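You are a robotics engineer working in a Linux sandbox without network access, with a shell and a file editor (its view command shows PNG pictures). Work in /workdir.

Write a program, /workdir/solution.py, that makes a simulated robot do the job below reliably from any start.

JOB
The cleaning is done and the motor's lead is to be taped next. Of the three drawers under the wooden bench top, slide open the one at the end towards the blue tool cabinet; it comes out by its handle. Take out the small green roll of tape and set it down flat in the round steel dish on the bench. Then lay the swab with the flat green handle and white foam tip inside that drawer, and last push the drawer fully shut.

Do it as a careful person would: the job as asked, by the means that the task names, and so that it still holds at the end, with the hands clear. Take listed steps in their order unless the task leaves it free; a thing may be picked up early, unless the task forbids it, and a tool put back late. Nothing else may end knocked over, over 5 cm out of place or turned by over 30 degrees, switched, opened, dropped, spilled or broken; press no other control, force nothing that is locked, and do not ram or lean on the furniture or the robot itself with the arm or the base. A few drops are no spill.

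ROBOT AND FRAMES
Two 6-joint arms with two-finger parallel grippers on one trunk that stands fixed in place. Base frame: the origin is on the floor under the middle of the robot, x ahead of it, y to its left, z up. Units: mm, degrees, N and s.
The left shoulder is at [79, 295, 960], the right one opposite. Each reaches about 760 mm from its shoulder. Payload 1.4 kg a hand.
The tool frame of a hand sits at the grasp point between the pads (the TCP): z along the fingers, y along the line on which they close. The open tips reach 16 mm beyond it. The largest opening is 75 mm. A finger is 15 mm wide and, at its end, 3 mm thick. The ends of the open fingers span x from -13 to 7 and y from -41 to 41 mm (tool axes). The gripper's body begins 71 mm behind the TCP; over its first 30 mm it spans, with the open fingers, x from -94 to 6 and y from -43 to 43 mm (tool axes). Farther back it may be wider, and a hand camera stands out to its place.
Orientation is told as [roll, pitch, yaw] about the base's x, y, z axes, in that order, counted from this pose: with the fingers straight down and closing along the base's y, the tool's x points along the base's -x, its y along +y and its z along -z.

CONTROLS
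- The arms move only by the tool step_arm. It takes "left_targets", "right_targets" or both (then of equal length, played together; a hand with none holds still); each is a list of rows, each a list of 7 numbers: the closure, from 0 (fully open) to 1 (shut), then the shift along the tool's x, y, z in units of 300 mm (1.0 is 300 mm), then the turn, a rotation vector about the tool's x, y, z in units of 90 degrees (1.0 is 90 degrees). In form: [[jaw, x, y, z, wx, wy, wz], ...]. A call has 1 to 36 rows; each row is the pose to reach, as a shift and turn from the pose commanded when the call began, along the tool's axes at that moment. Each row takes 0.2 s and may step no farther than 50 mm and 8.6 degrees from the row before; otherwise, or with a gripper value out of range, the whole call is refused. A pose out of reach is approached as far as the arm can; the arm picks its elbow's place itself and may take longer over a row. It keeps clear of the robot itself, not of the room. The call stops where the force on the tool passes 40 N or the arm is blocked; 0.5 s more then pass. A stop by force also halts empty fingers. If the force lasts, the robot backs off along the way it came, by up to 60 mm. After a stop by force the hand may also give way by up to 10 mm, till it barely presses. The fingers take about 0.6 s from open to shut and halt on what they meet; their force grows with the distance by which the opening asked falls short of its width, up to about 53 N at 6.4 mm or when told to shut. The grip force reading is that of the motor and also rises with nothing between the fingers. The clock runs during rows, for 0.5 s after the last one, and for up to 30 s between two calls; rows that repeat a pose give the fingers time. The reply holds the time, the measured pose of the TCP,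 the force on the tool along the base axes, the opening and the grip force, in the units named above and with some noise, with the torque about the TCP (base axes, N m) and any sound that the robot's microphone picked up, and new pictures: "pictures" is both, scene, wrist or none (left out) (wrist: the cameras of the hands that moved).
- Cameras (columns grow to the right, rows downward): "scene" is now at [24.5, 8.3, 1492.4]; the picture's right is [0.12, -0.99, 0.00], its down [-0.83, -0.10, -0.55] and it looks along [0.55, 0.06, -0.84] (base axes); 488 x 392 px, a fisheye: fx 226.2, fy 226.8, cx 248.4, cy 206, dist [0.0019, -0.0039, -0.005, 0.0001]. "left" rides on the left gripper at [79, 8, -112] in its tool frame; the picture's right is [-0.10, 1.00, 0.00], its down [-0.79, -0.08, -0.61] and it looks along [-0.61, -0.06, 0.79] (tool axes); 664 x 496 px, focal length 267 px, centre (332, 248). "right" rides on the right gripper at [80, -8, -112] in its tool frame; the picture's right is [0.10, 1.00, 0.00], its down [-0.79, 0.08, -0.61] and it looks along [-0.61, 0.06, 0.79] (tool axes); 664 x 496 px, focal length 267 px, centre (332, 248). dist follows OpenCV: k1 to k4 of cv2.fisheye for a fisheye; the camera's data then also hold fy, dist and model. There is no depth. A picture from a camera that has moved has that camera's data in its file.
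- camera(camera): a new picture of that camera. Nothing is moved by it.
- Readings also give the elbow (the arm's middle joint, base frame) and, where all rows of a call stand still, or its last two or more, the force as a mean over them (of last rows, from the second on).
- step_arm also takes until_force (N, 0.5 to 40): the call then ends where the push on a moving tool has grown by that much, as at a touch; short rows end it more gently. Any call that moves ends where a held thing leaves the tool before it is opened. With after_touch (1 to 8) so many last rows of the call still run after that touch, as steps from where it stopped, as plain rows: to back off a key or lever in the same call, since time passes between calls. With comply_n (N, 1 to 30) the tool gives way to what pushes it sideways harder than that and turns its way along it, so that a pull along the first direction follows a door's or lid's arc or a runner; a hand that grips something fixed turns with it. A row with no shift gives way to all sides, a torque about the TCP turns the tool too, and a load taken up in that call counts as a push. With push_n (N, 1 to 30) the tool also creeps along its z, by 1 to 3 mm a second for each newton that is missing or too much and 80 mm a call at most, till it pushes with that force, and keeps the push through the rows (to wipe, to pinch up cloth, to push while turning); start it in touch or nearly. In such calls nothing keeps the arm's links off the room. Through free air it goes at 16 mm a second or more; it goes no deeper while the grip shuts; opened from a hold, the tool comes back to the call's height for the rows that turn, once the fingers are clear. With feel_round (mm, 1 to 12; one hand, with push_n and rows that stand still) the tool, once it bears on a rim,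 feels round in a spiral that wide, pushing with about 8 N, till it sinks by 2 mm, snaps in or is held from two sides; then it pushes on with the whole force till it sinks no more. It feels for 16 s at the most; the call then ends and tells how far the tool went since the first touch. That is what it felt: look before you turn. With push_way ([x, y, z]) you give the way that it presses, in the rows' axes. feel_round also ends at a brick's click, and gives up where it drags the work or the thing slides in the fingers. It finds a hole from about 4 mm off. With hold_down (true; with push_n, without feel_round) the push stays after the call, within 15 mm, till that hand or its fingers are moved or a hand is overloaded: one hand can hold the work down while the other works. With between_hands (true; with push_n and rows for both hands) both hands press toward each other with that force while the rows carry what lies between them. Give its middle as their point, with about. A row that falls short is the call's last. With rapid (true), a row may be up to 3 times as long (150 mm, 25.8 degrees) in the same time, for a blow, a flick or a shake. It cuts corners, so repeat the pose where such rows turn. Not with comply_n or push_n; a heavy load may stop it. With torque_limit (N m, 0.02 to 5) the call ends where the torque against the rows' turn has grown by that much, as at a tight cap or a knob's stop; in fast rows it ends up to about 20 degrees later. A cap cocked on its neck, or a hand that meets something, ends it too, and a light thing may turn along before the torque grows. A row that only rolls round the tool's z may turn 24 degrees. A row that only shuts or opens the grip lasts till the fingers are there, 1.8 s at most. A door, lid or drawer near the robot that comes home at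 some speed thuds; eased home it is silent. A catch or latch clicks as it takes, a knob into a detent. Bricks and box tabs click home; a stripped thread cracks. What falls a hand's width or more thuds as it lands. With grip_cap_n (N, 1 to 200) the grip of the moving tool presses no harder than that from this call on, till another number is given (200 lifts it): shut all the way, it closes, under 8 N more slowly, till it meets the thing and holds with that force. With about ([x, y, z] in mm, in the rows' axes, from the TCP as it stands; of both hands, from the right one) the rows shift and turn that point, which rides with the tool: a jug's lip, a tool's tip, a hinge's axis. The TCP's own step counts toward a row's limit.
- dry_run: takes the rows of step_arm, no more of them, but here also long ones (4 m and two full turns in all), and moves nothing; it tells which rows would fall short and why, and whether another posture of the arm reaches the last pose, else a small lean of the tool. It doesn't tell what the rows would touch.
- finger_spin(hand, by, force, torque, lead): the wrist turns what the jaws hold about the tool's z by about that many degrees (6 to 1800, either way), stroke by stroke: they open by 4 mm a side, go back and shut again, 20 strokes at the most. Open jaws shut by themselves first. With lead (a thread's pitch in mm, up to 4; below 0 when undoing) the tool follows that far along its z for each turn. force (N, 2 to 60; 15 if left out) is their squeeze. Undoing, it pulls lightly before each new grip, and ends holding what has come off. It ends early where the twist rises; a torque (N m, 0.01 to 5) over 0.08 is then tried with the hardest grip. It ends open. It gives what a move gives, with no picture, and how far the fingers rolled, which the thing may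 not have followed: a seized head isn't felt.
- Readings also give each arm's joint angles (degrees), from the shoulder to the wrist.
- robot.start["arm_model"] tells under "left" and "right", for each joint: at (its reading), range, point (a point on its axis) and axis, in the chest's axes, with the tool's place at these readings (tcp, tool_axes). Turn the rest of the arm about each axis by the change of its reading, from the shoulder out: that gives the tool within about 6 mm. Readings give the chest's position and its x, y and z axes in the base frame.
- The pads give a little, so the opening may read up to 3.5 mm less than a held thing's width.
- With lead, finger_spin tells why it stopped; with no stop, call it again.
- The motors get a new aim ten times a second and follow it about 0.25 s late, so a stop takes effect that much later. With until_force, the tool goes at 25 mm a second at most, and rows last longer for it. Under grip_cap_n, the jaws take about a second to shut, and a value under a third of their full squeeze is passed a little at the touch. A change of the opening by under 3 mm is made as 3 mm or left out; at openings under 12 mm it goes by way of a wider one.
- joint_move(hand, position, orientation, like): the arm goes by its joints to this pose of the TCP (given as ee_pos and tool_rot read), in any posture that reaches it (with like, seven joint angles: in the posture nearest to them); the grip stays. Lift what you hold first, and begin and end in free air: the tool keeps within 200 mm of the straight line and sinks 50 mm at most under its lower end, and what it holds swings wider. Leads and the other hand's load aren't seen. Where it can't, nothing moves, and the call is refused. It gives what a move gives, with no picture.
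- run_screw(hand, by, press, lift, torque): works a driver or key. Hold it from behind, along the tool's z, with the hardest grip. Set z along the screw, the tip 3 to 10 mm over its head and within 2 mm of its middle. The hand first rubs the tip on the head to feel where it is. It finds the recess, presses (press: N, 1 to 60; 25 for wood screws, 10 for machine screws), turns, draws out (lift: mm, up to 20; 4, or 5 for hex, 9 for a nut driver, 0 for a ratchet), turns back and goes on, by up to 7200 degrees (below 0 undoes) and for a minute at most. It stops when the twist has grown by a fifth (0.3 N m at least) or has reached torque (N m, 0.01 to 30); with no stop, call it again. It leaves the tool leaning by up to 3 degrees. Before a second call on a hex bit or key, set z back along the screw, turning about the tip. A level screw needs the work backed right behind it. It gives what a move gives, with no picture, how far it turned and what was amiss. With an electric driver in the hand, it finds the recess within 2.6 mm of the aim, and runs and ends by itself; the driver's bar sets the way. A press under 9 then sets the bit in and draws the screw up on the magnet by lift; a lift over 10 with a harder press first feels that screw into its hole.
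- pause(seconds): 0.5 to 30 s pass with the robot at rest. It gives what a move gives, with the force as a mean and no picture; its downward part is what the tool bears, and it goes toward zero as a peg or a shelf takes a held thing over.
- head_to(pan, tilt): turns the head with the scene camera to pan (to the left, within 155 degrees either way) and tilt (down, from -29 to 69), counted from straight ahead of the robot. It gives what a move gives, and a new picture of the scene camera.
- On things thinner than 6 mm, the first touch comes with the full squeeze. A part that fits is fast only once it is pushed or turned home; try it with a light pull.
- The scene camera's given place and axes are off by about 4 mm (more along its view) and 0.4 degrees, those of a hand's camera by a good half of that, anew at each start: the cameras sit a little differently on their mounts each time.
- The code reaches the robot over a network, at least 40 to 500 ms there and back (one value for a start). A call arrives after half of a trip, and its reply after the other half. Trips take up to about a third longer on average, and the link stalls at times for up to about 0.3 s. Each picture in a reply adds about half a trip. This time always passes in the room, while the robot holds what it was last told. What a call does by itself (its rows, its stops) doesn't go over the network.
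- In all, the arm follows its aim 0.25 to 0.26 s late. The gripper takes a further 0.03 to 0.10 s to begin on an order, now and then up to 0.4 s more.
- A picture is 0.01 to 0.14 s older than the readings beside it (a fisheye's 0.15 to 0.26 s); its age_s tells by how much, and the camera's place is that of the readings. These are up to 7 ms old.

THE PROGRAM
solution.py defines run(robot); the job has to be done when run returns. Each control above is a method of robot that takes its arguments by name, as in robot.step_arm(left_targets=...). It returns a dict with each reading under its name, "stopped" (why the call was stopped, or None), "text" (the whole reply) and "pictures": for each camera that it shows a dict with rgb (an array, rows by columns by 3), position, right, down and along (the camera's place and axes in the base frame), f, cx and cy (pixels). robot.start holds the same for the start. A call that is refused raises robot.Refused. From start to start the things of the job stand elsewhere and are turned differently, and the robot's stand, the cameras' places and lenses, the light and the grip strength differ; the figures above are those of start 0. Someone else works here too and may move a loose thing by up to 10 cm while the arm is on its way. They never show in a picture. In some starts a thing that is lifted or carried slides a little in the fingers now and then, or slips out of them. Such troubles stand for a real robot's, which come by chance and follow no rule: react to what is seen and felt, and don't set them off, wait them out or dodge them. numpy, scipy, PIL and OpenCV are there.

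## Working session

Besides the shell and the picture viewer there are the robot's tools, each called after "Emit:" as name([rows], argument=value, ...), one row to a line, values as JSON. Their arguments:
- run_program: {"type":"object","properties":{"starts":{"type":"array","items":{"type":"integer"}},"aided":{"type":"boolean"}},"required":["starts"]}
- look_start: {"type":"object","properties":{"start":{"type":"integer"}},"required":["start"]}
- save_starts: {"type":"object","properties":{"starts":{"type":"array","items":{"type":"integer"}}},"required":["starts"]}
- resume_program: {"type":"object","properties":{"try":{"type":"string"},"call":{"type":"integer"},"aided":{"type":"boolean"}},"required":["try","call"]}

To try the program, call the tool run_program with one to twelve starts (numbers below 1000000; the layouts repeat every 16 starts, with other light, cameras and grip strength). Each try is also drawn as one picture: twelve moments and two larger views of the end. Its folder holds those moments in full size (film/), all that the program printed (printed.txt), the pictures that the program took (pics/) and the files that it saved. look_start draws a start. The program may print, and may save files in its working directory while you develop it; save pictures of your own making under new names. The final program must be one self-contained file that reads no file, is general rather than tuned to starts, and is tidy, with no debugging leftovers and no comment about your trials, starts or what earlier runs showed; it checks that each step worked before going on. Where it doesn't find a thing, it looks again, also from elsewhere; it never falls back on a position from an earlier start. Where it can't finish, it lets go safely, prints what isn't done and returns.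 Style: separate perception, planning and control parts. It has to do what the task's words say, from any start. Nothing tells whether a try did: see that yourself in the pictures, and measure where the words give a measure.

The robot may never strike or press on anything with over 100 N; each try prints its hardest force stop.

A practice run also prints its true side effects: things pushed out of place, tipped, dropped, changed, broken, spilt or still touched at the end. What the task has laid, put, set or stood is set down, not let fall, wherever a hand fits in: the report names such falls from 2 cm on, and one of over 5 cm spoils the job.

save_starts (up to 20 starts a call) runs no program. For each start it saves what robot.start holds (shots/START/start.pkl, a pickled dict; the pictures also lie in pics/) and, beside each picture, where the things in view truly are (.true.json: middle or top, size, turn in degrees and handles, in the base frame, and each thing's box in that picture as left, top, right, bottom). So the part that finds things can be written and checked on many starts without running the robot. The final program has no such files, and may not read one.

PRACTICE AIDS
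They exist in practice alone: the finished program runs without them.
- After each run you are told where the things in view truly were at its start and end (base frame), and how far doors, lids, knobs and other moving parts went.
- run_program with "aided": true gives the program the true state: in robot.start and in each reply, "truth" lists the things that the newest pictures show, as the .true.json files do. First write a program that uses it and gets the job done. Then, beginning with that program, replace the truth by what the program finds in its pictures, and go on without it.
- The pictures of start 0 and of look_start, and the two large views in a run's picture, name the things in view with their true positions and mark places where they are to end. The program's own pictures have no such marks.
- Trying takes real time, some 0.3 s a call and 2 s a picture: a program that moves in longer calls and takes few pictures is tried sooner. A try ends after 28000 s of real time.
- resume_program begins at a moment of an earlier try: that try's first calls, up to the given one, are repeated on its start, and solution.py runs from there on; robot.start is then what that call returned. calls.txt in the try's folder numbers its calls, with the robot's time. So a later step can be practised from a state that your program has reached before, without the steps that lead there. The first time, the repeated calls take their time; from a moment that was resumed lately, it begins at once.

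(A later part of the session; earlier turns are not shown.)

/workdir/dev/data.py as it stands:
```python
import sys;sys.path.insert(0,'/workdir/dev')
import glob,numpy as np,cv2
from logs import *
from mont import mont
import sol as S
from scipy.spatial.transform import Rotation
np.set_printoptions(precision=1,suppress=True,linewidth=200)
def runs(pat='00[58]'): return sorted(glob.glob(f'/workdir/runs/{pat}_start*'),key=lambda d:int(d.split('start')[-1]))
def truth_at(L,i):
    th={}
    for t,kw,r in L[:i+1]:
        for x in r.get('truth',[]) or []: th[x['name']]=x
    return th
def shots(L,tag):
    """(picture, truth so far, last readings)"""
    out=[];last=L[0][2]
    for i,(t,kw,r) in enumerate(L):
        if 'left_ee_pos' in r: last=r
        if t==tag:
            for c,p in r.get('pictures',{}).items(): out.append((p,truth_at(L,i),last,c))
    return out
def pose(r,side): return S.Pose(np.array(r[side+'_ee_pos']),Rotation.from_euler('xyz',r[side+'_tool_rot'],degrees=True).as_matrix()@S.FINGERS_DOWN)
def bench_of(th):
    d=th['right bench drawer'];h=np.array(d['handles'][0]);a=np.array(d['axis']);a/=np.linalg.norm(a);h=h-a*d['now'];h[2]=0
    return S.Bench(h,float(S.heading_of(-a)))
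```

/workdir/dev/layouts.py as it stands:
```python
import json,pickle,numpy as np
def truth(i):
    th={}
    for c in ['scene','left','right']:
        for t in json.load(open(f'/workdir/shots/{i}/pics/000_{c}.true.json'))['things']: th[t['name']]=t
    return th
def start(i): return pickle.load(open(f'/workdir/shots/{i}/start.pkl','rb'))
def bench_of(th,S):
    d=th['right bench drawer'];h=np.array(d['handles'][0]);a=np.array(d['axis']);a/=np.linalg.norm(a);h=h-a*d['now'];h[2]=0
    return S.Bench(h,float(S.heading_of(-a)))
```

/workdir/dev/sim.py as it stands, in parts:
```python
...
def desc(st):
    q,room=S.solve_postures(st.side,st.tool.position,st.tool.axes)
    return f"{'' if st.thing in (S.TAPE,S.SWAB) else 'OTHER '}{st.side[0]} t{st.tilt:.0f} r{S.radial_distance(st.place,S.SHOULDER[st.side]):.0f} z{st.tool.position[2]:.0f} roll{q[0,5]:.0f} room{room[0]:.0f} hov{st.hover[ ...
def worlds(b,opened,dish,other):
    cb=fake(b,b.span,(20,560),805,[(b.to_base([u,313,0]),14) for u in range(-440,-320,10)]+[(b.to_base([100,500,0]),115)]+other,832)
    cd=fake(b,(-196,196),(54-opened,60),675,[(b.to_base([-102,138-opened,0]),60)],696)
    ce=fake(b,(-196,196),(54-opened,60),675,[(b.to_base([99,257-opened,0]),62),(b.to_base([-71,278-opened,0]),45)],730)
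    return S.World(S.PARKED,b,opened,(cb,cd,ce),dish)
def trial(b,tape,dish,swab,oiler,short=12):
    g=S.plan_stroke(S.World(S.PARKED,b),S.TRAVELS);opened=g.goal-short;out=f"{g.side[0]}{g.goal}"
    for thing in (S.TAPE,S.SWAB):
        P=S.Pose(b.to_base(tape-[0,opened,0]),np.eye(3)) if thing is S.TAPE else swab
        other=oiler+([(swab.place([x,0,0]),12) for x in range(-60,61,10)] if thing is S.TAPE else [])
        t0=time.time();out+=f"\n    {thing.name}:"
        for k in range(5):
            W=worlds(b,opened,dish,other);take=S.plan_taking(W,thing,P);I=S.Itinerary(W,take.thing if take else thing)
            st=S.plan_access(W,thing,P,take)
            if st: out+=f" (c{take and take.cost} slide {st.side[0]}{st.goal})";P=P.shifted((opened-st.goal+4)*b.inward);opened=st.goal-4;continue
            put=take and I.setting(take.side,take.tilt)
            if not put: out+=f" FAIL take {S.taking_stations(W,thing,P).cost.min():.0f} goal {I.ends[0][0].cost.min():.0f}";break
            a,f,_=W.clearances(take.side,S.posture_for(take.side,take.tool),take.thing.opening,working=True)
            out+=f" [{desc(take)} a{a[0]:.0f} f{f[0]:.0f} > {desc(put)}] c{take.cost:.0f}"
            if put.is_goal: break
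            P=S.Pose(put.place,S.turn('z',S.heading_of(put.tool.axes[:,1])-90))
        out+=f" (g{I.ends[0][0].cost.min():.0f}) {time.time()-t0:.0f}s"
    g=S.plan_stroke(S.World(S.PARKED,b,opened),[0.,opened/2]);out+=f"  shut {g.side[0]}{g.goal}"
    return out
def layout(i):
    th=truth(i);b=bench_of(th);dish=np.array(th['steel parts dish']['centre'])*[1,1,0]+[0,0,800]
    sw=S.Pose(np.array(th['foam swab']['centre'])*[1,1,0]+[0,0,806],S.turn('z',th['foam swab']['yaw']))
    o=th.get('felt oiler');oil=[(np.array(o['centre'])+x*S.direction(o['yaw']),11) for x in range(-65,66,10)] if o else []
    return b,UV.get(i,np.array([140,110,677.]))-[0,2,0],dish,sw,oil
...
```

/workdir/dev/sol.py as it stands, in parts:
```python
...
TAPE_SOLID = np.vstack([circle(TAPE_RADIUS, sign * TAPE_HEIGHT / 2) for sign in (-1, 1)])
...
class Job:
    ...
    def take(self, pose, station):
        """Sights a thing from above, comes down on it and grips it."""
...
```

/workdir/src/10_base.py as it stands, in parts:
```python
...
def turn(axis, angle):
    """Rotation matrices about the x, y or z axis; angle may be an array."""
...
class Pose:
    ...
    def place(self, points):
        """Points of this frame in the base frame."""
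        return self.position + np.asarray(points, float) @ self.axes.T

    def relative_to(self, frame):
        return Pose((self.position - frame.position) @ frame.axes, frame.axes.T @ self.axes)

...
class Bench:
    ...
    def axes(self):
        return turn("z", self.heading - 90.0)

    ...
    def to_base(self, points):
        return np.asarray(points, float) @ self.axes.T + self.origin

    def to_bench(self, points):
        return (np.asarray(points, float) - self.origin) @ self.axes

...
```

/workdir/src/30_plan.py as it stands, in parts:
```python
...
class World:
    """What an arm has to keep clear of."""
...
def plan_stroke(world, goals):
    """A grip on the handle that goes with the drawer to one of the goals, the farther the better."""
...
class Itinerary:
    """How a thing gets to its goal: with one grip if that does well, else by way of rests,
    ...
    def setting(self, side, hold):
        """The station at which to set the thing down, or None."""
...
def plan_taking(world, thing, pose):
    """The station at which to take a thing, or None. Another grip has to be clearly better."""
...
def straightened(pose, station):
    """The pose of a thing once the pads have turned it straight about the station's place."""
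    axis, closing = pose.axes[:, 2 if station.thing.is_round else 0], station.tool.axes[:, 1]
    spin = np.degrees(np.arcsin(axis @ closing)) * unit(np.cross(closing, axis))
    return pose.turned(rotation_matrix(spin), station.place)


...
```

```bash
cd /workdir; cat src/60_job.py
```

```text
# ======================================================================================
# The job
# ======================================================================================

AJAR = 40.0
SEEN_GAP = 2.5      # the most that a shut drawer may seem to stand out
FELT_GAP = 7.0      # the same if it was also felt to shut


@dataclass(frozen=True)
class Grip:
    """A thing in a hand: its pose in the tool frame, and where and how it was taken."""
    hold: Pose
    station: Station
    shift: np.ndarray
    skew: np.ndarray

    @property
    def thing(self):
        return self.station.thing

    @property
    def balls(self):
        return np.c_[self.hold.place(self.thing.balls[:, :3]), self.thing.balls[:, 3]]


class Job:
    """What is known of the room, and the steps of the job."""

    def __init__(self, robot):
        self.robot = robot
        self.troubles = (Setback, robot.Refused, ValueError)    # the last: no data to fit or choose from
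        self.arms = {side: Arm(robot, side) for side in SIDES}
        self.camera_errors = {side: camera_error(robot.start["pictures"][side], arm.pose)
                              for side, arm in self.arms.items()}
        dbg("CAMERAS", self.camera_errors)
        self.cast = np.zeros(3)
        self.head_shift = np.zeros(3)   # by which what the head sees is corrected
        self.bench = None
        self.opened = 0.0
        self.clutter = ()           # that of the bench top comes first, then that of the drawer
        self.decoys = []            # places of what looked like the tape while the drawer was shut
        self.dish = None
        self.mishaps = ()
        self.grip = None
        self.tried = []             # places at which a thing was sought in vain
        self.lost_at = []           # where the hand was when a thing slipped out of it
        self.retakes = 0            # tries left to pick it up and set it down, should it fall into place
        self.glimpse = None         # the tape's pose, if a close look showed it not lying flat
        self.lies_badly = False     # a close look showed the tape in the dish, but not flat
        self.home_push = 15.0       # grows with each try to shut the drawer
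        self.shut_sight = None      # the stroke of the hand that saw the drawer shut, and what it saw

    # ---------------------------------------------------------------- moving about

    @property
    def world(self):
        return World({side: arm.posture for side, arm in self.arms.items()}, self.bench, self.opened,
                     self.clutter, self.dish, self.mishaps)

    def go(self, arm, posture):
        """Moves an arm to a posture on a clear way, with what it holds."""
        load = self.grip.balls if self.grip and arm.is_loaded else None
        opening = max(arm.opening, arm.opening_asked)
        for margin in (32.0, 16.0):
            path = Router(self.world, arm.side, opening, load, margin).route(arm.posture, posture)
            if path is not None:
                return arm.travel(path)
        raise Setback(f"the {arm.side} arm has no clear way")

    def park(self, azimuth=130.0):
        """Draws both arms in and aside, out of the head's view."""
        for arm in self.arms.values():
            arm.back_out()
        for side, arm in self.arms.items():
            if np.abs(arm.posture - parked(side, azimuth)).max() > 6.0:
                self.go(arm, parked(side, azimuth))

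    def insist(self, step, tries):
        """Repeats a step until it tells that its aim is met."""
        reason = "the step does not come to an end"
        for _ in range(tries):
            try:
                if step():
                    return
            except self.troubles as trouble:
                reason = str(trouble)
        raise Setback(reason)

    def withdraw(self):
        """Sets down what a hand still holds and draws the arms in, as far as that can be done."""
        with suppress(*self.troubles):
            if self.holder():
                self.put_back(self.holder())
        with suppress(*self.troubles):
            if self.holder():
                self.lower_and_release(self.holder(), self.holder().pose.shifted(-150.0 * UP), 150.0)
        with suppress(*self.troubles):
            self.park()

    # ---------------------------------------------------------------- looking

    def head_picture(self, pan, tilt):
        return self.robot.head_to(pan=float(pan), tilt=float(tilt))["pictures"]["scene"]

    def head_view(self, picture):
        return scene_view(picture, self.cast, self.world.postures, self.head_shift)

    def hand_picture(self, arm):
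        picture = arm.picture()
        error = arm.pose.axes @ self.camera_errors[arm.side]
        return {**picture, "position": picture["position"] - error}

    def hand_view(self, arm):
        return hand_view(self.hand_picture(arm), arm.pose, arm.opening)

    def survey(self):
        """Finds the bench, and at which of its ends the blue cabinet stands."""
        views = []
        for azimuth, pans in ((130.0, (0, 75, -75)), (60.0, (150, -150)), (95.0, (-40, 40, 115, -115))):
            self.park(azimuth)
            pictures = [self.head_picture(pan, 45) for pan in pans]
            self.cast = self.cast if views else colour_cast(pictures)
            views += [self.head_view(picture) for picture in pictures]
            bench = find_bench(views)
            cabinet = bench and find_cabinet(views, bench)
            if cabinet is not None:
                self.bench = sharpen_bench(views, bench_towards(bench, cabinet))
                self.clutter = (bench_clutter(views, self.bench),)
                likenesses = find_likenesses(TAPE, views, self.bench, strictness=0.6)
                self.decoys = [pose.position for pose in likenesses]
                dbg("DECOYS", self.decoys)
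                return True
        raise Setback("the bench or the blue cabinet is not to be seen")

    def vantage_views(self):
        """Views of the work place: from the head, with the arms here and there, then from the hands."""
        pan = heading_of(self.bench.to_base([-50.0 * self.bench.end, 60.0, 0.0]))
        for azimuth, aside in ((130.0, 0.0), (130.0, 35.0), (130.0, -35.0), (90.0, 0.0)):
            self.park(azimuth)
            yield self.head_view(self.head_picture(pan + aside, 55))
        places = self.bench.to_base([[0.0, 130.0 - self.opened, DRAWER_FLOOR], [0.0, 200.0, BENCH_TOP],
                                     [-250.0 * self.bench.end, 200.0, BENCH_TOP]])
        for place in [*self.lost_at, *places]:
            self.park()
            lookout = plan_lookout(self.world, place)
            if lookout:
                arm = self.arms[lookout[0]]
                self.go(arm, lookout[1])
                yield self.hand_view(arm).hide_horizon()

    def locate(self, thing):
        """Finds a thing and the dish anew, with all that lies around them."""
        def tries_at(pose):
            return sum(radial_distance(pose.position, place) < 30.0 for place in self.tried)

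        views, found, dish = [], [self.glimpse] if self.glimpse else [], None
        self.glimpse = None
        for view in self.vantage_views():
            views.append(view)
            if len(views) == 1:
                self.opened = find_opening(view, self.bench, self.opened) or self.opened
                dbg("OPENED", self.opened)
            dish = dish or find_dish([view], self.bench)
            self.dish = dish.position if dish else self.dish
            decoys = self.decoys if thing is TAPE else [self.dish]
            found += find_thing(thing, view, self.bench, self.opened, decoys)
            if min(map(tries_at, found), default=2) < 2 and (dish or thing is not TAPE):
                break
        if self.lost_at and not found:      # it may have landed on its edge
            found = sorted(find_thing(thing, views[0], self.bench, self.opened, decoys, 0.2),
                           key=lambda pose: radial_distance(pose.position, self.lost_at[0]))
        if not found or self.dish is None:
            raise Setback(f"the {'dish' if found else thing.name} is not to be seen")
        pose = min(found, key=tries_at)
        patches = (bench_clutter(views, self.bench).without([self.dish], DISH_RADIUS + 36.0),
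                   *drawer_clutter(views, self.bench, self.opened))
        self.clutter = tuple(patch.without(pose.place(thing.balls[:, :3]), 26.0) for patch in patches)
        return pose

    def is_in_place(self, thing, pose):
        if thing is TAPE:
            return radial_distance(pose.position, self.dish) < TAPE_RADIUS and not self.lies_badly
        return pose.position[2] < DRAWER_RIM

    # ---------------------------------------------------------------- the drawer

    def sight_handle(self, stroke):
        """Brings a hand before the handle; tells by how much that lies off for this hand."""
        arm = self.arms[stroke.side]
        look = stroke.pose(self.bench, self.opened).backed(look_distance(self.opened))
        self.park()
        arm.opening_asked = FULL_OPENING
        self.go(arm, posture_for(arm.side, look))
        arm.reach(look, within=4.0, height_within=8.0)
        handle = Pose(self.bench.handle(self.opened), self.bench.axes)
        seen = sight(self.hand_view(arm), arm.pose, front_outline, Sighting(handle), spin=1.0)
        if seen is None:
            raise Setback("the drawer's handle is not where it should be")
        dbg("HANDLE", (seen.pose.position - handle.position) @ self.bench.axes, rotation_vector(seen.skew))
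        return seen.pose.position - handle.position

    def grip_handle(self, stroke):
        """Sights the handle, feels its way onto it and grips it."""
        arm, shift = self.arms[stroke.side], self.sight_handle(stroke)
        self.shut_sight = self.shut_sight or (stroke, shift)
        aim = stroke.pose(self.bench, self.opened).shifted(shift)
        arm.opening_asked = HANDLE_OPENING
        arm.reach(aim.backed(HANDLE_BACK_OFF), within=2.5)
        arm.way_out = [aim.backed(HANDLE_BACK_OFF)]
        arm.reach(aim.backed(20.0), within=4.0)
        for force in (16.0, 20.0, 24.0):
            if (aim.position - arm.pose.position) @ aim.axes[:, 2] > 1.0:
                arm.press(arm.lead(aim.backed(-3.0)), force)
        arm.set_opening(0.0)
        return arm

    def slide_drawer(self, stroke):
        """Slides the drawer by its handle to the stroke's goal; tells whether it was felt to shut.

        An arm that would be stretched at home leaves the last of the way to another grip."""
        self.mishaps += (stroke.shut,)
        arm, inward = self.grip_handle(stroke), self.bench.inward
        home, felt_shut = arm.pose.shifted(self.opened * inward), False
        try:
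            brisk = np.clip(stroke.goal, min(self.opened, AJAR), max(self.opened, *TRAVELS))
            self.drag(arm, home.shifted(-brisk * inward))
            if stroke.goal == FULL_TRAVEL:
                arm.press(arm.command.shifted(-36.0 * inward), 18.0, 1.4)
            elif not stroke.goal and (self.opened < 2 * AJAR or room_at(arm.side, home) > 8.0):
                felt_shut = self.ease_home(arm, home)
        finally:
            self.opened = max((home.position - arm.pose.position) @ inward, 0.0)
            if felt_shut:       # a light push keeps the opening fingers from drawing it out again
                arm.press(arm.pose.shifted(12.0 * inward), 30.0, 1.4)
            else:
                arm.ease_off()
            arm.set_opening(HANDLE_OPENING)
            arm.way_out = [arm.pose.backed(HANDLE_BACK_OFF).shifted(4.0 * UP)]
        return felt_shut

    def drag(self, arm, goal):
        """Takes the gripped drawer along, checking that it follows."""
        for _ in range(5):
            if not arm.grips(2 * HANDLE_RADIUS):
                raise Setback("the fingers do not hold the drawer's handle")
            left = (goal.position - arm.pose.position) @ self.bench.inward
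            if abs(left) < 8.0:
                return
            stop = goal.shifted((np.clip(left, -110, 110) - left) * self.bench.inward)
            arm.slide(arm.lead(stop), 15.0)
        if abs(left) > 50.0:
            raise Setback("the drawer sticks")

    def ease_home(self, arm, home):
        """Presses on slowly, harder each time; tells whether the drawer stands firm, about at home."""
        inward, least = self.bench.inward, self.home_push
        self.home_push = min(least + 4.0, 23.0)
        for force in np.minimum(least + 3.0 * np.arange(6), 29.0):
            before = arm.pose
            is_firm = arm.press(arm.command.shifted(50.0 * inward), float(force), 1.4)
            gained, left = np.diff([before.position, arm.pose.position, home.position], axis=0) @ inward
            if force > least and gained < 1.0 and left < 10.0:
                return is_firm
        return False

    def open_drawer(self):
        """Pulls the drawer out. Where head and hand differ about its place, it is taken between."""
        self.move_drawer(plan_stroke(self.world, TRAVELS))
        stroke, shift = self.shut_sight
        self.head_shift = shift * [0.6, 0.6, 0.0]
        self.bench = replace(self.bench, origin=self.bench.origin + self.head_shift)
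        self.shut_sight = stroke, shift - self.head_shift
        return True

    def move_drawer(self, stroke):
        dbg("STROKE", stroke.side, stroke.goal)
        self.clutter = self.clutter[:1]
        self.slide_drawer(stroke)
        self.mishaps = self.mishaps[:-1]

    def shut_drawer(self):
        """Pushes the drawer in; tells whether it is shut, as seen from where it was first seen shut."""
        self.park()
        self.clutter = self.clutter[:1]
        felt_shut = self.slide_drawer(plan_stroke(self.world, [0.0, self.opened / 2]))
        if self.opened > 25.0:
            raise Setback("the drawer is still ajar")
        self.opened = 0.0
        stroke, shift = self.shut_sight
        self.opened = max((shift - self.sight_handle(stroke)) @ self.bench.inward, 0.0)
        dbg("SHUT", self.opened, felt_shut)
        if self.opened > (FELT_GAP if felt_shut else SEEN_GAP):
            raise Setback("the drawer is still ajar")
        return True

    # ---------------------------------------------------------------- the loose things

    def holder(self):
        """The arm that holds a thing, or None."""
        arm = self.grip and self.arms[self.grip.station.side]
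        return arm if arm and arm.is_loaded else None

    def check_hold(self):
        if not self.holder():
            raise Setback(f"the {self.grip.thing.name} slipped out of the fingers")

    def bring(self, thing):
        """Moves a thing one leg towards its place; tells whether it is seen to lie there."""
        if not self.holder():
            if self.grip:
                hand = self.arms[self.grip.station.side].pose
                self.lost_at, self.retakes = [np.append(hand.position[:2], BENCH_TOP)], 4
            self.grip = None
            pose = self.locate(thing)
            dbg("LOCATED", thing.name, pose.position, heading_of(pose.axes[:, 0]), self.dish)
            if self.is_in_place(thing, pose):
                if not self.retakes:
                    return True
                self.retakes -= 1
            self.park()
            station = plan_taking(self.world, thing, pose)
            stroke = plan_access(self.world, thing, pose, station)
            if stroke:
                self.move_drawer(stroke)
                return False
            self.tried.append(pose.position)
            if station is None:
                raise Setback(f"no arm can take the {thing.name} to its place")
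            self.take(pose, station)
        arm = self.holder()
        arm.back_out()
        held = self.grip.thing if thing.is_round else replace(thing, gripped_at=self.grip.hold.position)
        station = Itinerary(self.world, held).setting(arm.side, self.grip.hold)
        if station is None:
            self.mishaps += (self.grip.station.tool,)
            self.put_back(arm)
            raise Setback(f"the {arm.side} arm cannot bring the {thing.name} to its place")
        dbg("PUT", station)
        if station.is_goal and thing is TAPE:
            return self.set_in_dish(arm, station)
        self.set_down(arm, station)
        return False

    def sight_thing(self, arm, thing, expected, doubt):
        """A close look at a thing, which may lean a little. A tape that lies otherwise is noted."""
        view = self.hand_view(arm)
        for lean in (0.0, 14.0):
            seen = sight(view, arm.pose, thing.outline, expected, doubt, thing.spin, lean)
            if seen and -22.0 < seen.pose.position[2] - expected.pose.position[2] < 32.0:
                dbg("SEEN", thing.name, seen.pose.position, heading_of(seen.pose.axes[:, 0]), rotation_vector(seen.skew))
                return seen
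        pose = thing.is_round and search_tape(view, expected.pose.position)
        self.glimpse = pose if pose and not thing.lies_flat(pose) else None
        dbg("GLIMPSE", pose and (pose.position, pose.axes[:, 2]))
        raise Setback(f"the {thing.name} is not where it was")

    def take(self, pose, station):
        """Sights a thing from above, comes down on it and grips it."""
        dbg("TAKE", station)
        thing, arm = station.thing, self.arms[station.side]
        arm.opening_asked = thing.opening
        self.go(arm, first_look(self.world, station, pose))
        self.mishaps += (station.tool,)
        seen = self.sight_thing(arm, thing, Sighting(pose), 1.0)
        aim, self.tried = taking_pose(station, pose, seen), []
        arm.reach(hovering(station, aim), within=8.0, height_within=20.0)
        arm.way_out = [hovering(station, aim)]
        for _ in range(4):
            arm.reach(aim.shifted(station.peek), within=2.0, height_within=6.0)
            seen = self.sight_thing(arm, thing, seen, 0.6)
            aim = taking_pose(station, pose, seen)
            if radial_distance(aim.position + station.peek, arm.pose.position) < 5.0:
                break
        above = aim.shifted(thing.headroom * UP)
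        arm.reach(above, within=5.0, height_within=10.0)
        arm.way_out = [hovering(station, aim), above]
        short = arm.lower(aim, beyond=10.0, near=thing.headroom)
        spot = (station.place - pose.position) @ pose.axes
        offset = seen.as_seen_from(arm.pose).relative_to(arm.pose).place(spot)
        dbg("OFFSET", short, offset)
        aside = abs(offset[1] - thing.gripped_at[1])
        if aside > (thing.opening - thing.width) / 2 + 3.0 or (short or 0.0) > thing.rest + 3.0:
            raise Setback(f"the fingers came down beside the {thing.name}")
        if arm.is_borne:
            arm.ease_off()
        arm.set_opening(0.0)
        if not arm.grips(thing.width, thing.widest):
            arm.set_opening(thing.opening)
            raise Setback(f"the fingers missed the {thing.name}")
        lying = straightened(pose, station)
        tool = Pose(station.place - station.tool.axes @ thing.centred(offset), station.tool.axes)
        self.grip = Grip(lying.relative_to(tool), replace(station, place=lying.position),
                         seen.pose.position - pose.position, seen.skew)
        self.mishaps, self.lost_at, self.retakes, self.lies_badly = self.mishaps[:-1], [], 0, False

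    def carry(self, arm, pose):
        self.check_hold()
        self.go(arm, posture_for(arm.side, pose))
        self.check_hold()
        arm.way_out = [arm.pose]

    def put_back(self, arm):
        arm.back_out()
        self.set_down(arm, self.grip.station)

    def set_down(self, arm, station):
        """Sets the held thing down; near where it was taken, the hand is read as much amiss as there."""
        grip = self.grip
        near = np.linalg.norm(station.place - grip.station.place) < 200.0
        shift, skew = (grip.shift, grip.skew) if near else (np.zeros(3), np.eye(3))
        aim = setting_pose(station, grip.hold, shift, skew)
        self.carry(arm, hovering(station, aim))
        self.mishaps += (station.tool,)
        arm.reach(within_reach(arm.side, aim.shifted(STRAIGHT_RISE * UP)), within=4.0, height_within=8.0)
        arm.way_out.append(arm.pose)
        self.lower_and_release(arm, aim, 30.0)
        self.mishaps = self.mishaps[:-1]

    def lower_and_release(self, arm, aim, doubt):
        """Lowers the held thing until it is borne, which has to be about at the aim, and lets go."""
        self.check_hold()
        short = arm.lower(aim, beyond=doubt + 10.0)
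        dbg("LOWERED", short)
        if short is None or short > doubt:
            raise Setback(f"the {self.grip.thing.name} did not come to rest at its place")
        arm.ease_off()
        arm.set_opening(max(self.grip.thing.width, arm.opening) + RELEASE_GAP + 4.0)
        self.grip = None
        arm.back_out()

    def sight_dish(self, arm, expected):
        """The dish, or None; the same picture tells how the tape now sits in the hand."""
        picture, tool = self.hand_picture(arm), arm.pose
        hold = sight_held(hand_view(picture, tool, arm.opening), tool, self.grip.thing, self.grip.hold)
        self.grip = replace(self.grip, hold=hold or self.grip.hold)
        load = self.grip.hold.place(TAPE_SOLID)
        seen = search_dish(hand_view(picture, tool, arm.opening, load), tool, expected)
        dbg("DISH", hold and (hold.position, rotation_vector(tool.axes @ hold.axes)), seen and (seen.pose.position, rotation_vector(seen.skew)))
        return seen

    def follow_dish(self, seen):
        """Takes up where the dish has been moved to."""
        def from_head():
            return find_dish([self.head_view(self.head_picture(heading_of(self.dish), 50))], self.bench)

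        dish = seen.pose if seen else from_head()
        if dish is None:
            self.park()
            dish = from_head()
        if dish is None:
            raise Setback("the dish is not where it was")
        self.dish = np.append(dish.position[:2], BENCH_TOP)

    def set_in_dish(self, arm, station):
        """Sets the tape in the dish, unless that has moved; tells whether it is seen to lie there."""
        seen = Sighting(Pose(self.dish, np.eye(3)))

        def aim():
            return setting_pose(station, self.grip.hold, seen.pose.position - self.dish, seen.skew)

        self.carry(arm, hovering(station, aim()))
        self.mishaps += (station.tool,)
        for look in range(5):
            seen = self.sight_dish(arm, seen)
            if seen is None or radial_distance(seen.pose.position, self.dish) > 40.0:
                arm.back_out()
                self.follow_dish(seen)
                return False
            above = above_dish(station, aim())
            if look and radial_distance(above.position, arm.pose.position) < 6.0:
                break
            arm.reach(above, within=2.5, height_within=6.0)
        arm.way_out = [hovering(station, aim()), arm.pose]
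        self.lower_and_release(arm, aim(), 14.0)
        verdict = tape_in_dish(self.hand_view(arm), arm.pose, seen)
        self.lies_badly = verdict is False
        return bool(verdict)


def run(robot):
    job = Job(robot)
    steps = [("find the drawer", job.survey, 2),
             ("open the drawer", job.open_drawer, 4),
             ("set the tape in the dish", lambda: job.bring(TAPE), 12),
             ("lay the swab in the drawer", lambda: job.bring(SWAB), 12),
             ("shut the drawer", job.shut_drawer, 8)]
    try:
        while steps:
            job.insist(*steps[0][1:])
            steps.pop(0)
        outcome = "Done: the tape is in the dish, and the swab is in the shut drawer."
    except Setback as setback:
        outcome = f"Gave up because {setback}. Not done: {'; '.join(step[0] for step in steps)}."
    job.withdraw()
    print(outcome)
```

```bash
cd /workdir/dev; cp -r /workdir/src /tmp/src_v23a; sed -i 's|put=take and I.setting(take.side,take.tilt)|put=take and I.setting(take.side,S.straightened(P,take).relative_to(take.tool))|' sim.py; cat t52.py; cat build.sh devsol.sh drop.py stage_a.py stage.py; ls /tmp/*.txt; cat a.txt | head -60
```

```text
from sim import *
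import multiprocessing as mp
def one(i): return f'{i} '+trial(*layout(i))
print('\n'.join(mp.Pool(2).map(one,range(16),1)))
#!/bin/bash
cd /workdir; (cat src/*.py; echo; echo 'def dbg(*a): pass'; echo 'PARKED={s:parked(s) for s in SIDES}') > dev/sol.py
#!/bin/bash
cd /workdir; dev/build.sh; cat src/*.py dev/spy.py "$@" dev/harness.py > solution.py

# dev only: opens the fingers at a random row of a carry, once for each thing, to test the recovery
_send0=Arm.send
_D={'left':{}, 'job':None}
_bring0=Job.bring
def _bring(job,thing):
    if thing.name not in _D['left']:
        rng=np.random.default_rng(int(abs(job.bench.origin[0]*1000))+len(_D['left']))
        _D['left'][thing.name]=int(rng.integers(5,30))
    _D['job'],_D['thing']=job,thing.name
    try: return _bring0(job,thing)
    finally: _D['job']=None
Job.bring=_bring
def _send(a,poses,**kw):
    job=_D['job']
    if job and job.grip and a.is_loaded and not kw and _D['left'][_D['thing']]>0:
        n=_D['left'][_D['thing']];_D['left'][_D['thing']]-=len(poses)
        if n<=len(poses):
            rows=a.rows(poses[:n+2]);op=min(a.opening+10,75)
            for r in rows[n-1:]: r[0]=1-op/75
            a.reply=a.robot.step_arm(**{f'{a.side}_targets':rows},pictures='none')
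            a.reply=a.robot.pause(seconds=1.5)
            t=[x for x in a.reply.get('truth',[]) if _D['thing'] in x['name']]
            print('drop',_D['thing'],a.pose.position,[(x['centre'],x.get('tilt')) for x in t]);dbg('DROP')
            a.opening_asked=max(a.opening,20.);a.command,a.command_is_known=a.pose,False
            a.reply=dict(a.reply,stopped='the held thing left the tool')
            return True
    return _send0(a,poses,**kw)
Arm.send=_send
STAGE=[(152,88),(110,88),(70,88)]

def _stage(job):
    pose=job.locate(TAPE);job.park();b=job.bench;W=job.world
    for u,v in STAGE:
        target=b.to_base([u,v-job.opened,677.]);back=b.axes@[-14.*(u>135),16.*(v<100),0]
        best=None
        for g in OTHER_GRIPS[TAPE]:
            takes=taking_stations(W,g,pose);puts=Stations(W,g,target,HEADINGS)
            sl=Itinerary(W,g).slant_costs(TILTS)
            onward=(sl+puts.cost.min(1)[:,None,:]).min(2)
            t=takes.cheapest(onward[:,None])
            if np.isfinite(t.cost) and (best is None or t.cost<best[0].cost):
                oa=np.where(np.array(SIDES)==t.side,0,np.inf)[:,None,None]
                best=t,puts.cheapest(oa+Itinerary(W,g).slant_costs(t.tilt))
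        if best: break
    else: print('not staged');return
    t,p=best;print('staging at',u,v);job.take(pose,t);arm=job.holder();arm.back_out();g=job.grip
    aim=setting_pose(p,g.hold,g.shift,g.skew);a0=within_reach(arm.side,aim.shifted(back))
    job.carry(arm,hovering(p,a0));arm.reach(a0.shifted(35*UP),within=4,height_within=8);arm.reach(a0.shifted(7*UP),within=3,height_within=4)
    arm.reach(aim.shifted(7*UP),within=2,height_within=4);arm.way_out=[hovering(p,aim),aim.shifted(35*UP)]
    job.lower_and_release(arm,aim,30.);dbg('STAGED')
_od=Job.open_drawer
def _open(job):
    r=_od(job)
    try: _stage(job)
    except Setback as e: print('staging failed',e)
    return r
Job.open_drawer=_open
/tmp/a.txt
/tmp/b.txt
/tmp/d.txt
/tmp/h.txt
/tmp/mc.txt
/tmp/s1.txt
/tmp/s2.txt
/tmp/simA.txt
/tmp/simB.txt
/tmp/t.txt
/tmp/t41.txt
/tmp/t44.txt
031_start232 decoys [[-697.0, 381.0]] [[-697.0, 381.0]]
031_start236 decoys [[-713.0, 389.0]] [[-713.0, 389.0]]
031_start237 decoys [[-707.0, 380.0]] [[-707.0, 380.0]]
031_start238 decoys [[-704.0, 381.0]] [[-704.0, 381.0]]
031_start239 decoys [[-707.0, 386.0]] [[-707.0, 386.0]]
031_start240 decoys [[-702.0, 386.0]] [[-702.0, 386.0]]
031_start241 decoys [[-710.0, 375.0]] [[-710.0, 375.0]]
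031_start242 decoys [[-699.0, 380.0]] [[-699.0, 380.0]]
031_start243 decoys [[-689.0, 380.0]] [[-689.0, 380.0]]
031_start244 decoys [[-715.0, 394.0]] [[-715.0, 394.0]]
031_start245 decoys [[-702.0, 380.0]] [[-702.0, 380.0]]
031_start247 decoys [[-686.0, 385.0]] [[-686.0, 385.0]]
032_start119 decoys [[-744.0, 388.0]] [[-744.0, 388.0]]
032_start138 decoys [[-689.0, 387.0]] [[-689.0, 387.0]]
032_start209 decoys [[-711.0, 377.0]] [[-711.0, 377.0]]
032_start215 decoys [[-685.0, 385.0]] [[-685.0, 385.0]]
032_start216 decoys [[-728.0, 392.0]] [[-728.0, 392.0]]
032_start233 decoys [[-696.0, 386.0]] [[-696.0, 386.0]]
032_start239 decoys [[-707.0, 386.0]] [[-707.0, 386.0]]
032_start241 decoys [[-710.0, 377.0]] [[-710.0, 377.0]]
032_start242 decoys [[-700.0, 380.0]] [[-700.0, 380.0]]
032_start244 decoys [[-719.0, 395.0]] [[-719.0, 395.0]]
032_start247 decoys [[-684.0, 385.0]] [[-684.0, 385.0]]
s/032_start3 decoys [[-710.0, 391.0]] [[-710.0, 391.0]]
/034_start16 decoys [[-689.0, 380.0]] [[-689.0, 380.0]]
/034_start18 decoys [[-687.0, 373.0]] [[-687.0, 373.0]]
/034_start20 decoys [[-696.0, 391.0]] [[-696.0, 391.0]]
/034_start21 decoys [[-717.0, 388.0]] [[-717.0, 388.0]]
/034_start23 decoys [[-704.0, 387.0]] [[-704.0, 387.0]]
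/034_start27 decoys [[-711.0, 387.0]] [[-711.0, 387.0]]
```

```bash
cd /workdir/dev; export OMP_NUM_THREADS=1; ./build.sh; time python3 t52.py > /tmp/plan23.txt; cat /tmp/plan23.txt
# baseline
cp sol.py /tmp/sol23.py; (cat /tmp/src_v22/*.py; echo; echo 'def dbg(*a): pass'; echo 'PARKED={s:parked(s) for s in SIDES}') > sol.py; sed 's|I.setting(take.side,S.straightened(P,take).relative_to(take.tool))|I.setting(take.side,take.tilt)|' sim.py > sim22.py; sed 's/from sim import/from sim22 import/' t52.py > t52b.py; python3 t52b.py > /tmp/plan22.txt; ./build.sh; diff <(sed 's/ [0-9]*s\( \|$\)/ /' /tmp/plan22.txt) <(sed 's/ [0-9]*s\( \|$\)/ /' /tmp/plan23.txt)
```

```text
0 l310.0
    tape: [l t30 r584 z684 roll9 room37 hov70/34 a25 f13 > l t40 r633 z818 roll4 room26 hov70/70] c14 (g9) 1s
    swab: [l t30 r405 z817 roll53 room122 hov70/27 a59 f40 > l t30 r594 z684 roll9 room26 hov70/27] c8 (g3) 12s  shut l0.0
1 l310.0
    tape: [l t25 r271 z685 roll-80 room69 hov70/34 a18 f8 > l t50 r689 z817 roll-4 room9 hov70/70] c42 (g26) 9s
    swab: [l t5 r468 z817 roll-39 room40 hov70/27 a74 f40 > l t5 r293 z684 roll0 room99 hov70/27] c4 (g1) 11s  shut l0.0
2 l290.0
    tape: [r t20 r506 z685 roll-43 room62 hov70/34 a18 f13 > r t45 r656 z818 roll-5 room23 hov70/70] c27 (g12) 2s
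    swab: [r t15 r520 z817 roll-26 room25 hov70/27 a76 f40 > r t15 r519 z685 roll31 room36 hov70/27] c6 (g2) 14s  shut l0.0
3 r310.0
    tape: [l t40 r651 z684 roll-0 room10 hov70/34 a7 f9 > l t35 r599 z819 roll-5 room39 hov70/70] c28 (g7) 2s
    swab: [l t35 r376 z817 roll61 room109 hov70/27 a47 f40 > l t35 r621 z684 roll15 room16 hov70/27] c13 (g2) 13s  shut r0.0
4 l310.0
    tape: [l t35 r605 z684 roll-4 room36 hov70/34 a19 f14 > l t55 r698 z821 roll-0 room17 hov70/63] c47 (g36) 11s
    swab: [l t50 r654 z815 roll-25 room22 hov70/52 a20 f40 > l t45 r624 z683 roll36 room20 hov70/39] c28 (g3) 20s  shut l0.0
5 l310.0
    tape: [r t25 r520 z685 roll-70 room38 hov90/34 a7 f4 > r t40 r628 z818 roll-0 room31 hov70/70] c30 (g9) 2s
    swab: [r t5 r423 z817 roll-32 room68 hov70/27 a71 f40 > r t5 r492 z684 roll29 room24 hov70/27] c7 (g1) 17s  shut l0.0
6 l310.0
    tape: [l t-5 r480 z686 roll-63 room29 hov110/34 a23 f17 > l t0 r358 z820 roll5 room73 hov110/110] c7 (g3) 4s
    swab: [l t10 r316 z817 roll26 room107 hov70/27 a50 f40 > l t10 r507 z685 roll-3 room29 hov70/27] c5 (g2) 8s  shut l0.0
7 l310.0
    tape: (c73.68129260563715 slide r328.0) [OTHER r t35 r569 z684 roll44 room23 hov70/34 a24 f29 > OTHER r t35 r508 z684 roll72 room38 hov70/34] c62 [l t40 r618 z684 roll32 room19 hov110/34 a7 f5 > l t40 r635 z818 roll-9 room22 hov70/70] c30 (g10) 44s
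    swab: [l t20 r527 z817 roll-44 room31 hov70/27 a73 f40 > l t20 r635 z689 roll86 room28 hov70/27] c24 (g6) 8s  shut l0.0
8 l270.0
    tape: [r t0 r404 z686 roll53 room106 hov70/34 a24 f14 > r t-10 r508 z819 roll-99 room35 hov70/34] c70 [r t50 r508 z815 roll-28 room114 hov70/55 a26 f23 > r t60 r712 z833 roll-4 room17 hov70/63] c51 (g44) 54s
    swab: [r t0 r469 z817 roll-78 room40 hov70/27 a73 f40 > r t0 r442 z684 roll7 room49 hov70/27] c4 (g2) 15s  shut l0.0
9 r310.0
    tape: [r t35 r543 z684 roll37 room74 hov70/34 a19 f17 > r t45 r658 z816 roll-1 room22 hov70/43] c53 [l t45 r498 z816 roll-2 room121 hov70/43 a27 f12 > l t50 r678 z817 roll15 room11 hov70/70] c29 (g24) 20s
    swab: [l t5 r469 z817 roll18 room36 hov70/27 a75 f40 > l t5 r459 z817 roll-56 room48 hov70/27] c35 [r t45 r659 z816 roll2 room21 hov70/39 a67 f40 > r t40 r578 z684 roll30 room61 hov70/27] c18 (g4) 31s  shut r0.0
10 l310.0
    tape: [l t50 r666 z682 roll-5 room25 hov70/55 a10 f8 > l t50 r682 z817 roll13 room9 hov70/70] c38 (g26) 6s
    swab: [l t40 r558 z816 roll66 room22 hov70/27 a35 f40 > l t35 r594 z684 roll9 room46 hov70/27] c17 (g3) 12s  shut l0.0
11 l290.0
    tape: [r t-5 r415 z686 roll33 room68 hov110/110 a21 f3 > r t0 r440 z818 roll5 room35 hov70/34] c44 [r t45 r440 z816 roll5 room90 hov70/43 a31 f40 > r t45 r648 z818 roll-1 room31 hov70/70] c16 (g12) 19s
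    swab: [r t35 r620 z817 roll-8 room17 hov70/27 a47 f40 > r t30 r519 z684 roll31 room90 hov70/27] c29 (g2) 22s  shut l0.0
12 l290.0
    tape: [r t20 r502 z685 roll-81 room41 hov70/34 a18 f9 > r t40 r640 z818 roll-1 room19 hov70/70] c22 (g10) 1s
    swab: [r t30 r505 z817 roll-19 room104 hov70/27 a59 f40 > r t30 r586 z684 roll34 room20 hov70/27] c10 (g1) 16s  shut l0.0
13 l310.0
    tape: [r t20 r512 z685 roll-28 room63 hov70/34 a18 f15 > r t30 r595 z819 roll2 room21 hov70/70] c12 (g5) 1s
    swab: [r t5 r431 z817 roll-51 room64 hov70/27 a71 f40 > r t5 r492 z684 roll29 room24 hov70/27] c7 (g1) 17s  shut l0.0
14 l290.0
    tape: [r t25 r453 z685 roll-85 room62 hov70/34 a7 f6 > r t45 r671 z818 roll-2 room9 hov70/70] c41 (g19) 5s
    swab: [r t15 r509 z817 roll-26 room36 hov70/27 a75 f40 > r t15 r519 z685 roll31 room36 hov70/27] c6 (g2) 15s  shut l0.0
15 l310.0
    tape: [r t-5 r403 z686 roll13 room70 hov70/34 a26 f14 > r t-5 r374 z819 roll-5 room54 hov70/34] c65 [r t50 r374 z815 roll-5 room47 hov70/55 a26 f40 > r t60 r714 z833 roll0 room16 hov70/63] c50 (g44) 38s
    swab: [r t20 r531 z817 roll-36 room30 hov70/27 a76 f40 > r t20 r482 z685 roll-1 room97 hov70/27] c8 (g2) 17s  shut l0.0
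real	4m26.231s
user	7m7.140s
sys	0m48.386s
```

```bash
cd /workdir/dev; cat > t58.py <<'E'
from sim import *
import multiprocessing as mp
def rest(b,uv,lean,head,surf):
    ax=S.turn('z',head)@S.turn('y',lean)
    z=surf-(S.TAPE_SOLID@ax[2]).min()
    return S.Pose(b.to_base([*uv,z]),ax)
def one(i):
    b,tape,dish,swab,oiler=layout(i)
    g=S.plan_stroke(S.World(S.PARKED,b),S.TRAVELS);opened=g.goal-12
    out=f'{i}:'
    rng=np.random.default_rng(i)
    cases={'lean':rest(b,(-35,138-opened),32,b.heading-90,667.5),
           'onblack':rest(b,(99,257-opened),0,0,667.5+48),
           'stand_d':rest(b,(40,150-opened),90,rng.uniform(0,360),667.5),
           'stand_b':rest(b,(b.to_bench(dish)[:2]+[-90,-90]).clip([-900,70],[200,300]),90,rng.uniform(0,360),800),
           'leandish':rest(b,b.to_bench(dish)[:2]+[-25,0],30,b.heading-90,802)}
    other=oiler+[(swab.place([x,0,0]),12) for x in range(-60,61,10)]
    for name,P in cases.items():
        t0=time.time();out+=f'\n   {name}:'
        for k in range(4):
            W=worlds(b,opened,dish,other);take=S.plan_taking(W,S.TAPE,P)
            if not take: out+=' NO TAKE';break
            hold=S.straightened(P,take).relative_to(take.tool)
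            put=S.Itinerary(W,take.thing).setting(take.side,hold)
            if not put: out+=' NO PUT';break
            n=put.tool.axes@hold.axes[:,2]
            out+=f' [{desc(take)} > {desc(put)} slant{np.degrees(np.arccos(abs(n[2]))):.0f}] c{take.cost:.0f}'
            if put.is_goal: break
            P=S.Pose(put.place,np.eye(3))
        out+=f' {time.time()-t0:.0f}s'
    return out
print('\n'.join(mp.Pool(2).map(one,[0,2,3,6,10,13],1)))
E
export OMP_NUM_THREADS=1; time python3 t58.py
```

```text
0:
   lean: [l t10 r497 z700 roll12 room41 hov70/34 > l t40 r633 z818 roll4 room26 hov70/70 slant2] c12 1s
   onblack: [l t45 r659 z731 roll-8 room20 hov70/43 > l t40 r633 z818 roll4 room26 hov70/70 slant5] c14 1s
   stand_d: [l t40 r573 z705 roll-71 room4 hov70/50 > l t-30 r440 z818 roll-71 room40 hov70/34 slant20] c109 [l t40 r440 z816 roll1 room101 hov70/34 > l t40 r633 z818 roll4 room26 hov70/70 slant0] c13 11s
   stand_b: [l t-30 r506 z840 roll-93 room46 hov70/34 > l t45 r633 z818 roll4 room46 hov70/70 slant15] c41 5s
   leandish: [l t40 r617 z832 roll34 room14 hov70/34 > l t45 r633 z818 roll4 room46 hov70/70 slant24] c56 6s
2:
   lean: [r t50 r604 z697 roll2 room90 hov70/55 > r t45 r656 z818 roll-5 room23 hov70/70 slant27] c28 1s
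   onblack: [r t45 r479 z731 roll68 room86 hov70/43 > r t45 r656 z818 roll-5 room23 hov70/70 slant0] c18 2s
   stand_d: [l t-10 r427 z708 roll47 room55 hov70/34 > l t55 r688 z821 roll1 room27 hov70/63 slant25] c28 1s
   stand_b: NO TAKE 1s
   leandish: [r t50 r679 z831 roll-4 room17 hov70/55 > r t45 r656 z818 roll-5 room23 hov70/70 slant24] c53 5s
3:
   lean: [l t15 r536 z700 roll1 room24 hov70/34 > l t35 r599 z819 roll-5 room39 hov70/70 slant12] c12 1s
   onblack: [l t50 r681 z730 roll-15 room8 hov70/55 > l t35 r599 z819 roll-5 room39 hov70/70 slant15] c23 1s
   stand_d: [r t35 r481 z706 roll-8 room132 hov70/42 > r t-25 r450 z686 roll-70 room47 hov90/34 slant30] c61 [l t35 r615 z684 roll12 room24 hov110/34 > l t30 r599 z819 roll-5 room17 hov70/70 slant5] c13 13s
   stand_b: [l t-30 r474 z840 roll91 room49 hov70/34 > l t45 r599 z818 roll-5 room79 hov70/70 slant15] c20 1s
   leandish: [l t35 r584 z833 roll40 room22 hov70/34 > l t45 r599 z818 roll-5 room79 hov70/70 slant19] c49 5s
6:
   lean: [l t-10 r408 z701 roll-4 room43 hov70/34 > l t20 r358 z819 roll6 room106 hov90/90 slant2] c6 4s
   onblack: [l t20 r546 z733 roll-36 room27 hov70/34 > l t15 r358 z820 roll6 room116 hov90/90 slant5] c7 4s
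   stand_d: [l t40 r482 z705 roll-16 room124 hov70/34 > l t-30 r338 z818 roll42 room35 hov70/34 slant20] c31 [l t0 r338 z818 roll15 room23 hov70/34 > l t0 r358 z820 roll5 room73 hov110/110 slant0] c4 16s
   stand_b: [l t-30 r244 z840 roll-28 room40 hov70/34 > l t45 r358 z818 roll6 room50 hov70/70 slant15] c19 4s
   leandish: [l t-20 r349 z835 roll54 room52 hov70/34 > l t10 r358 z820 roll6 room102 hov90/90 slant0] c16 4s
10:
   lean: [l t15 r497 z700 roll12 room62 hov70/34 > l t50 r682 z817 roll13 room9 hov70/70 slant3] c29 1s
   onblack: [l t50 r659 z730 roll-8 room37 hov70/55 > l t50 r682 z817 roll13 room9 hov70/70 slant0] c31 1s
   stand_d: [l t40 r573 z705 roll-15 room84 hov70/34 > l t-30 r448 z818 roll-75 room45 hov70/34 slant20] c60 [l t50 r448 z815 roll-2 room83 hov70/55 > l t50 r682 z817 roll13 room9 hov70/70 slant0] c30 12s
   stand_b: [l t50 r561 z836 roll-53 room57 hov70/55 > l t-30 r448 z818 roll-75 room45 hov70/34 slant10] c49 [l t50 r448 z815 roll-2 room83 hov70/55 > l t50 r682 z817 roll13 room9 hov70/70 slant0] c30 12s
   leandish: NO TAKE 0s
13:
   lean: [r t50 r620 z697 roll10 room70 hov70/55 > r t30 r595 z819 roll2 room21 hov70/70 slant12] c12 2s
   onblack: [r t30 r470 z732 roll18 room139 hov90/34 > r t30 r595 z819 roll2 room21 hov70/70 slant0] c10 2s
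   stand_d: [r t-15 r545 z708 roll99 room13 hov70/34 > r t45 r595 z818 roll2 room83 hov70/70 slant30] c34 2s
   stand_b: [l t50 r644 z836 roll20 room36 hov70/55 > l t-30 r519 z818 roll-95 room40 hov70/34 slant10] c32 [r t30 r541 z817 roll6 room74 hov70/34 > r t30 r595 z819 roll2 room21 hov70/70 slant0] c9 9s
   leandish: [r t40 r618 z832 roll-25 room24 hov70/34 > r t30 r595 z819 roll2 room21 hov70/70 slant20] c22 1s
real	1m14.859s
user	2m2.400s
sys	0m9.856s
```

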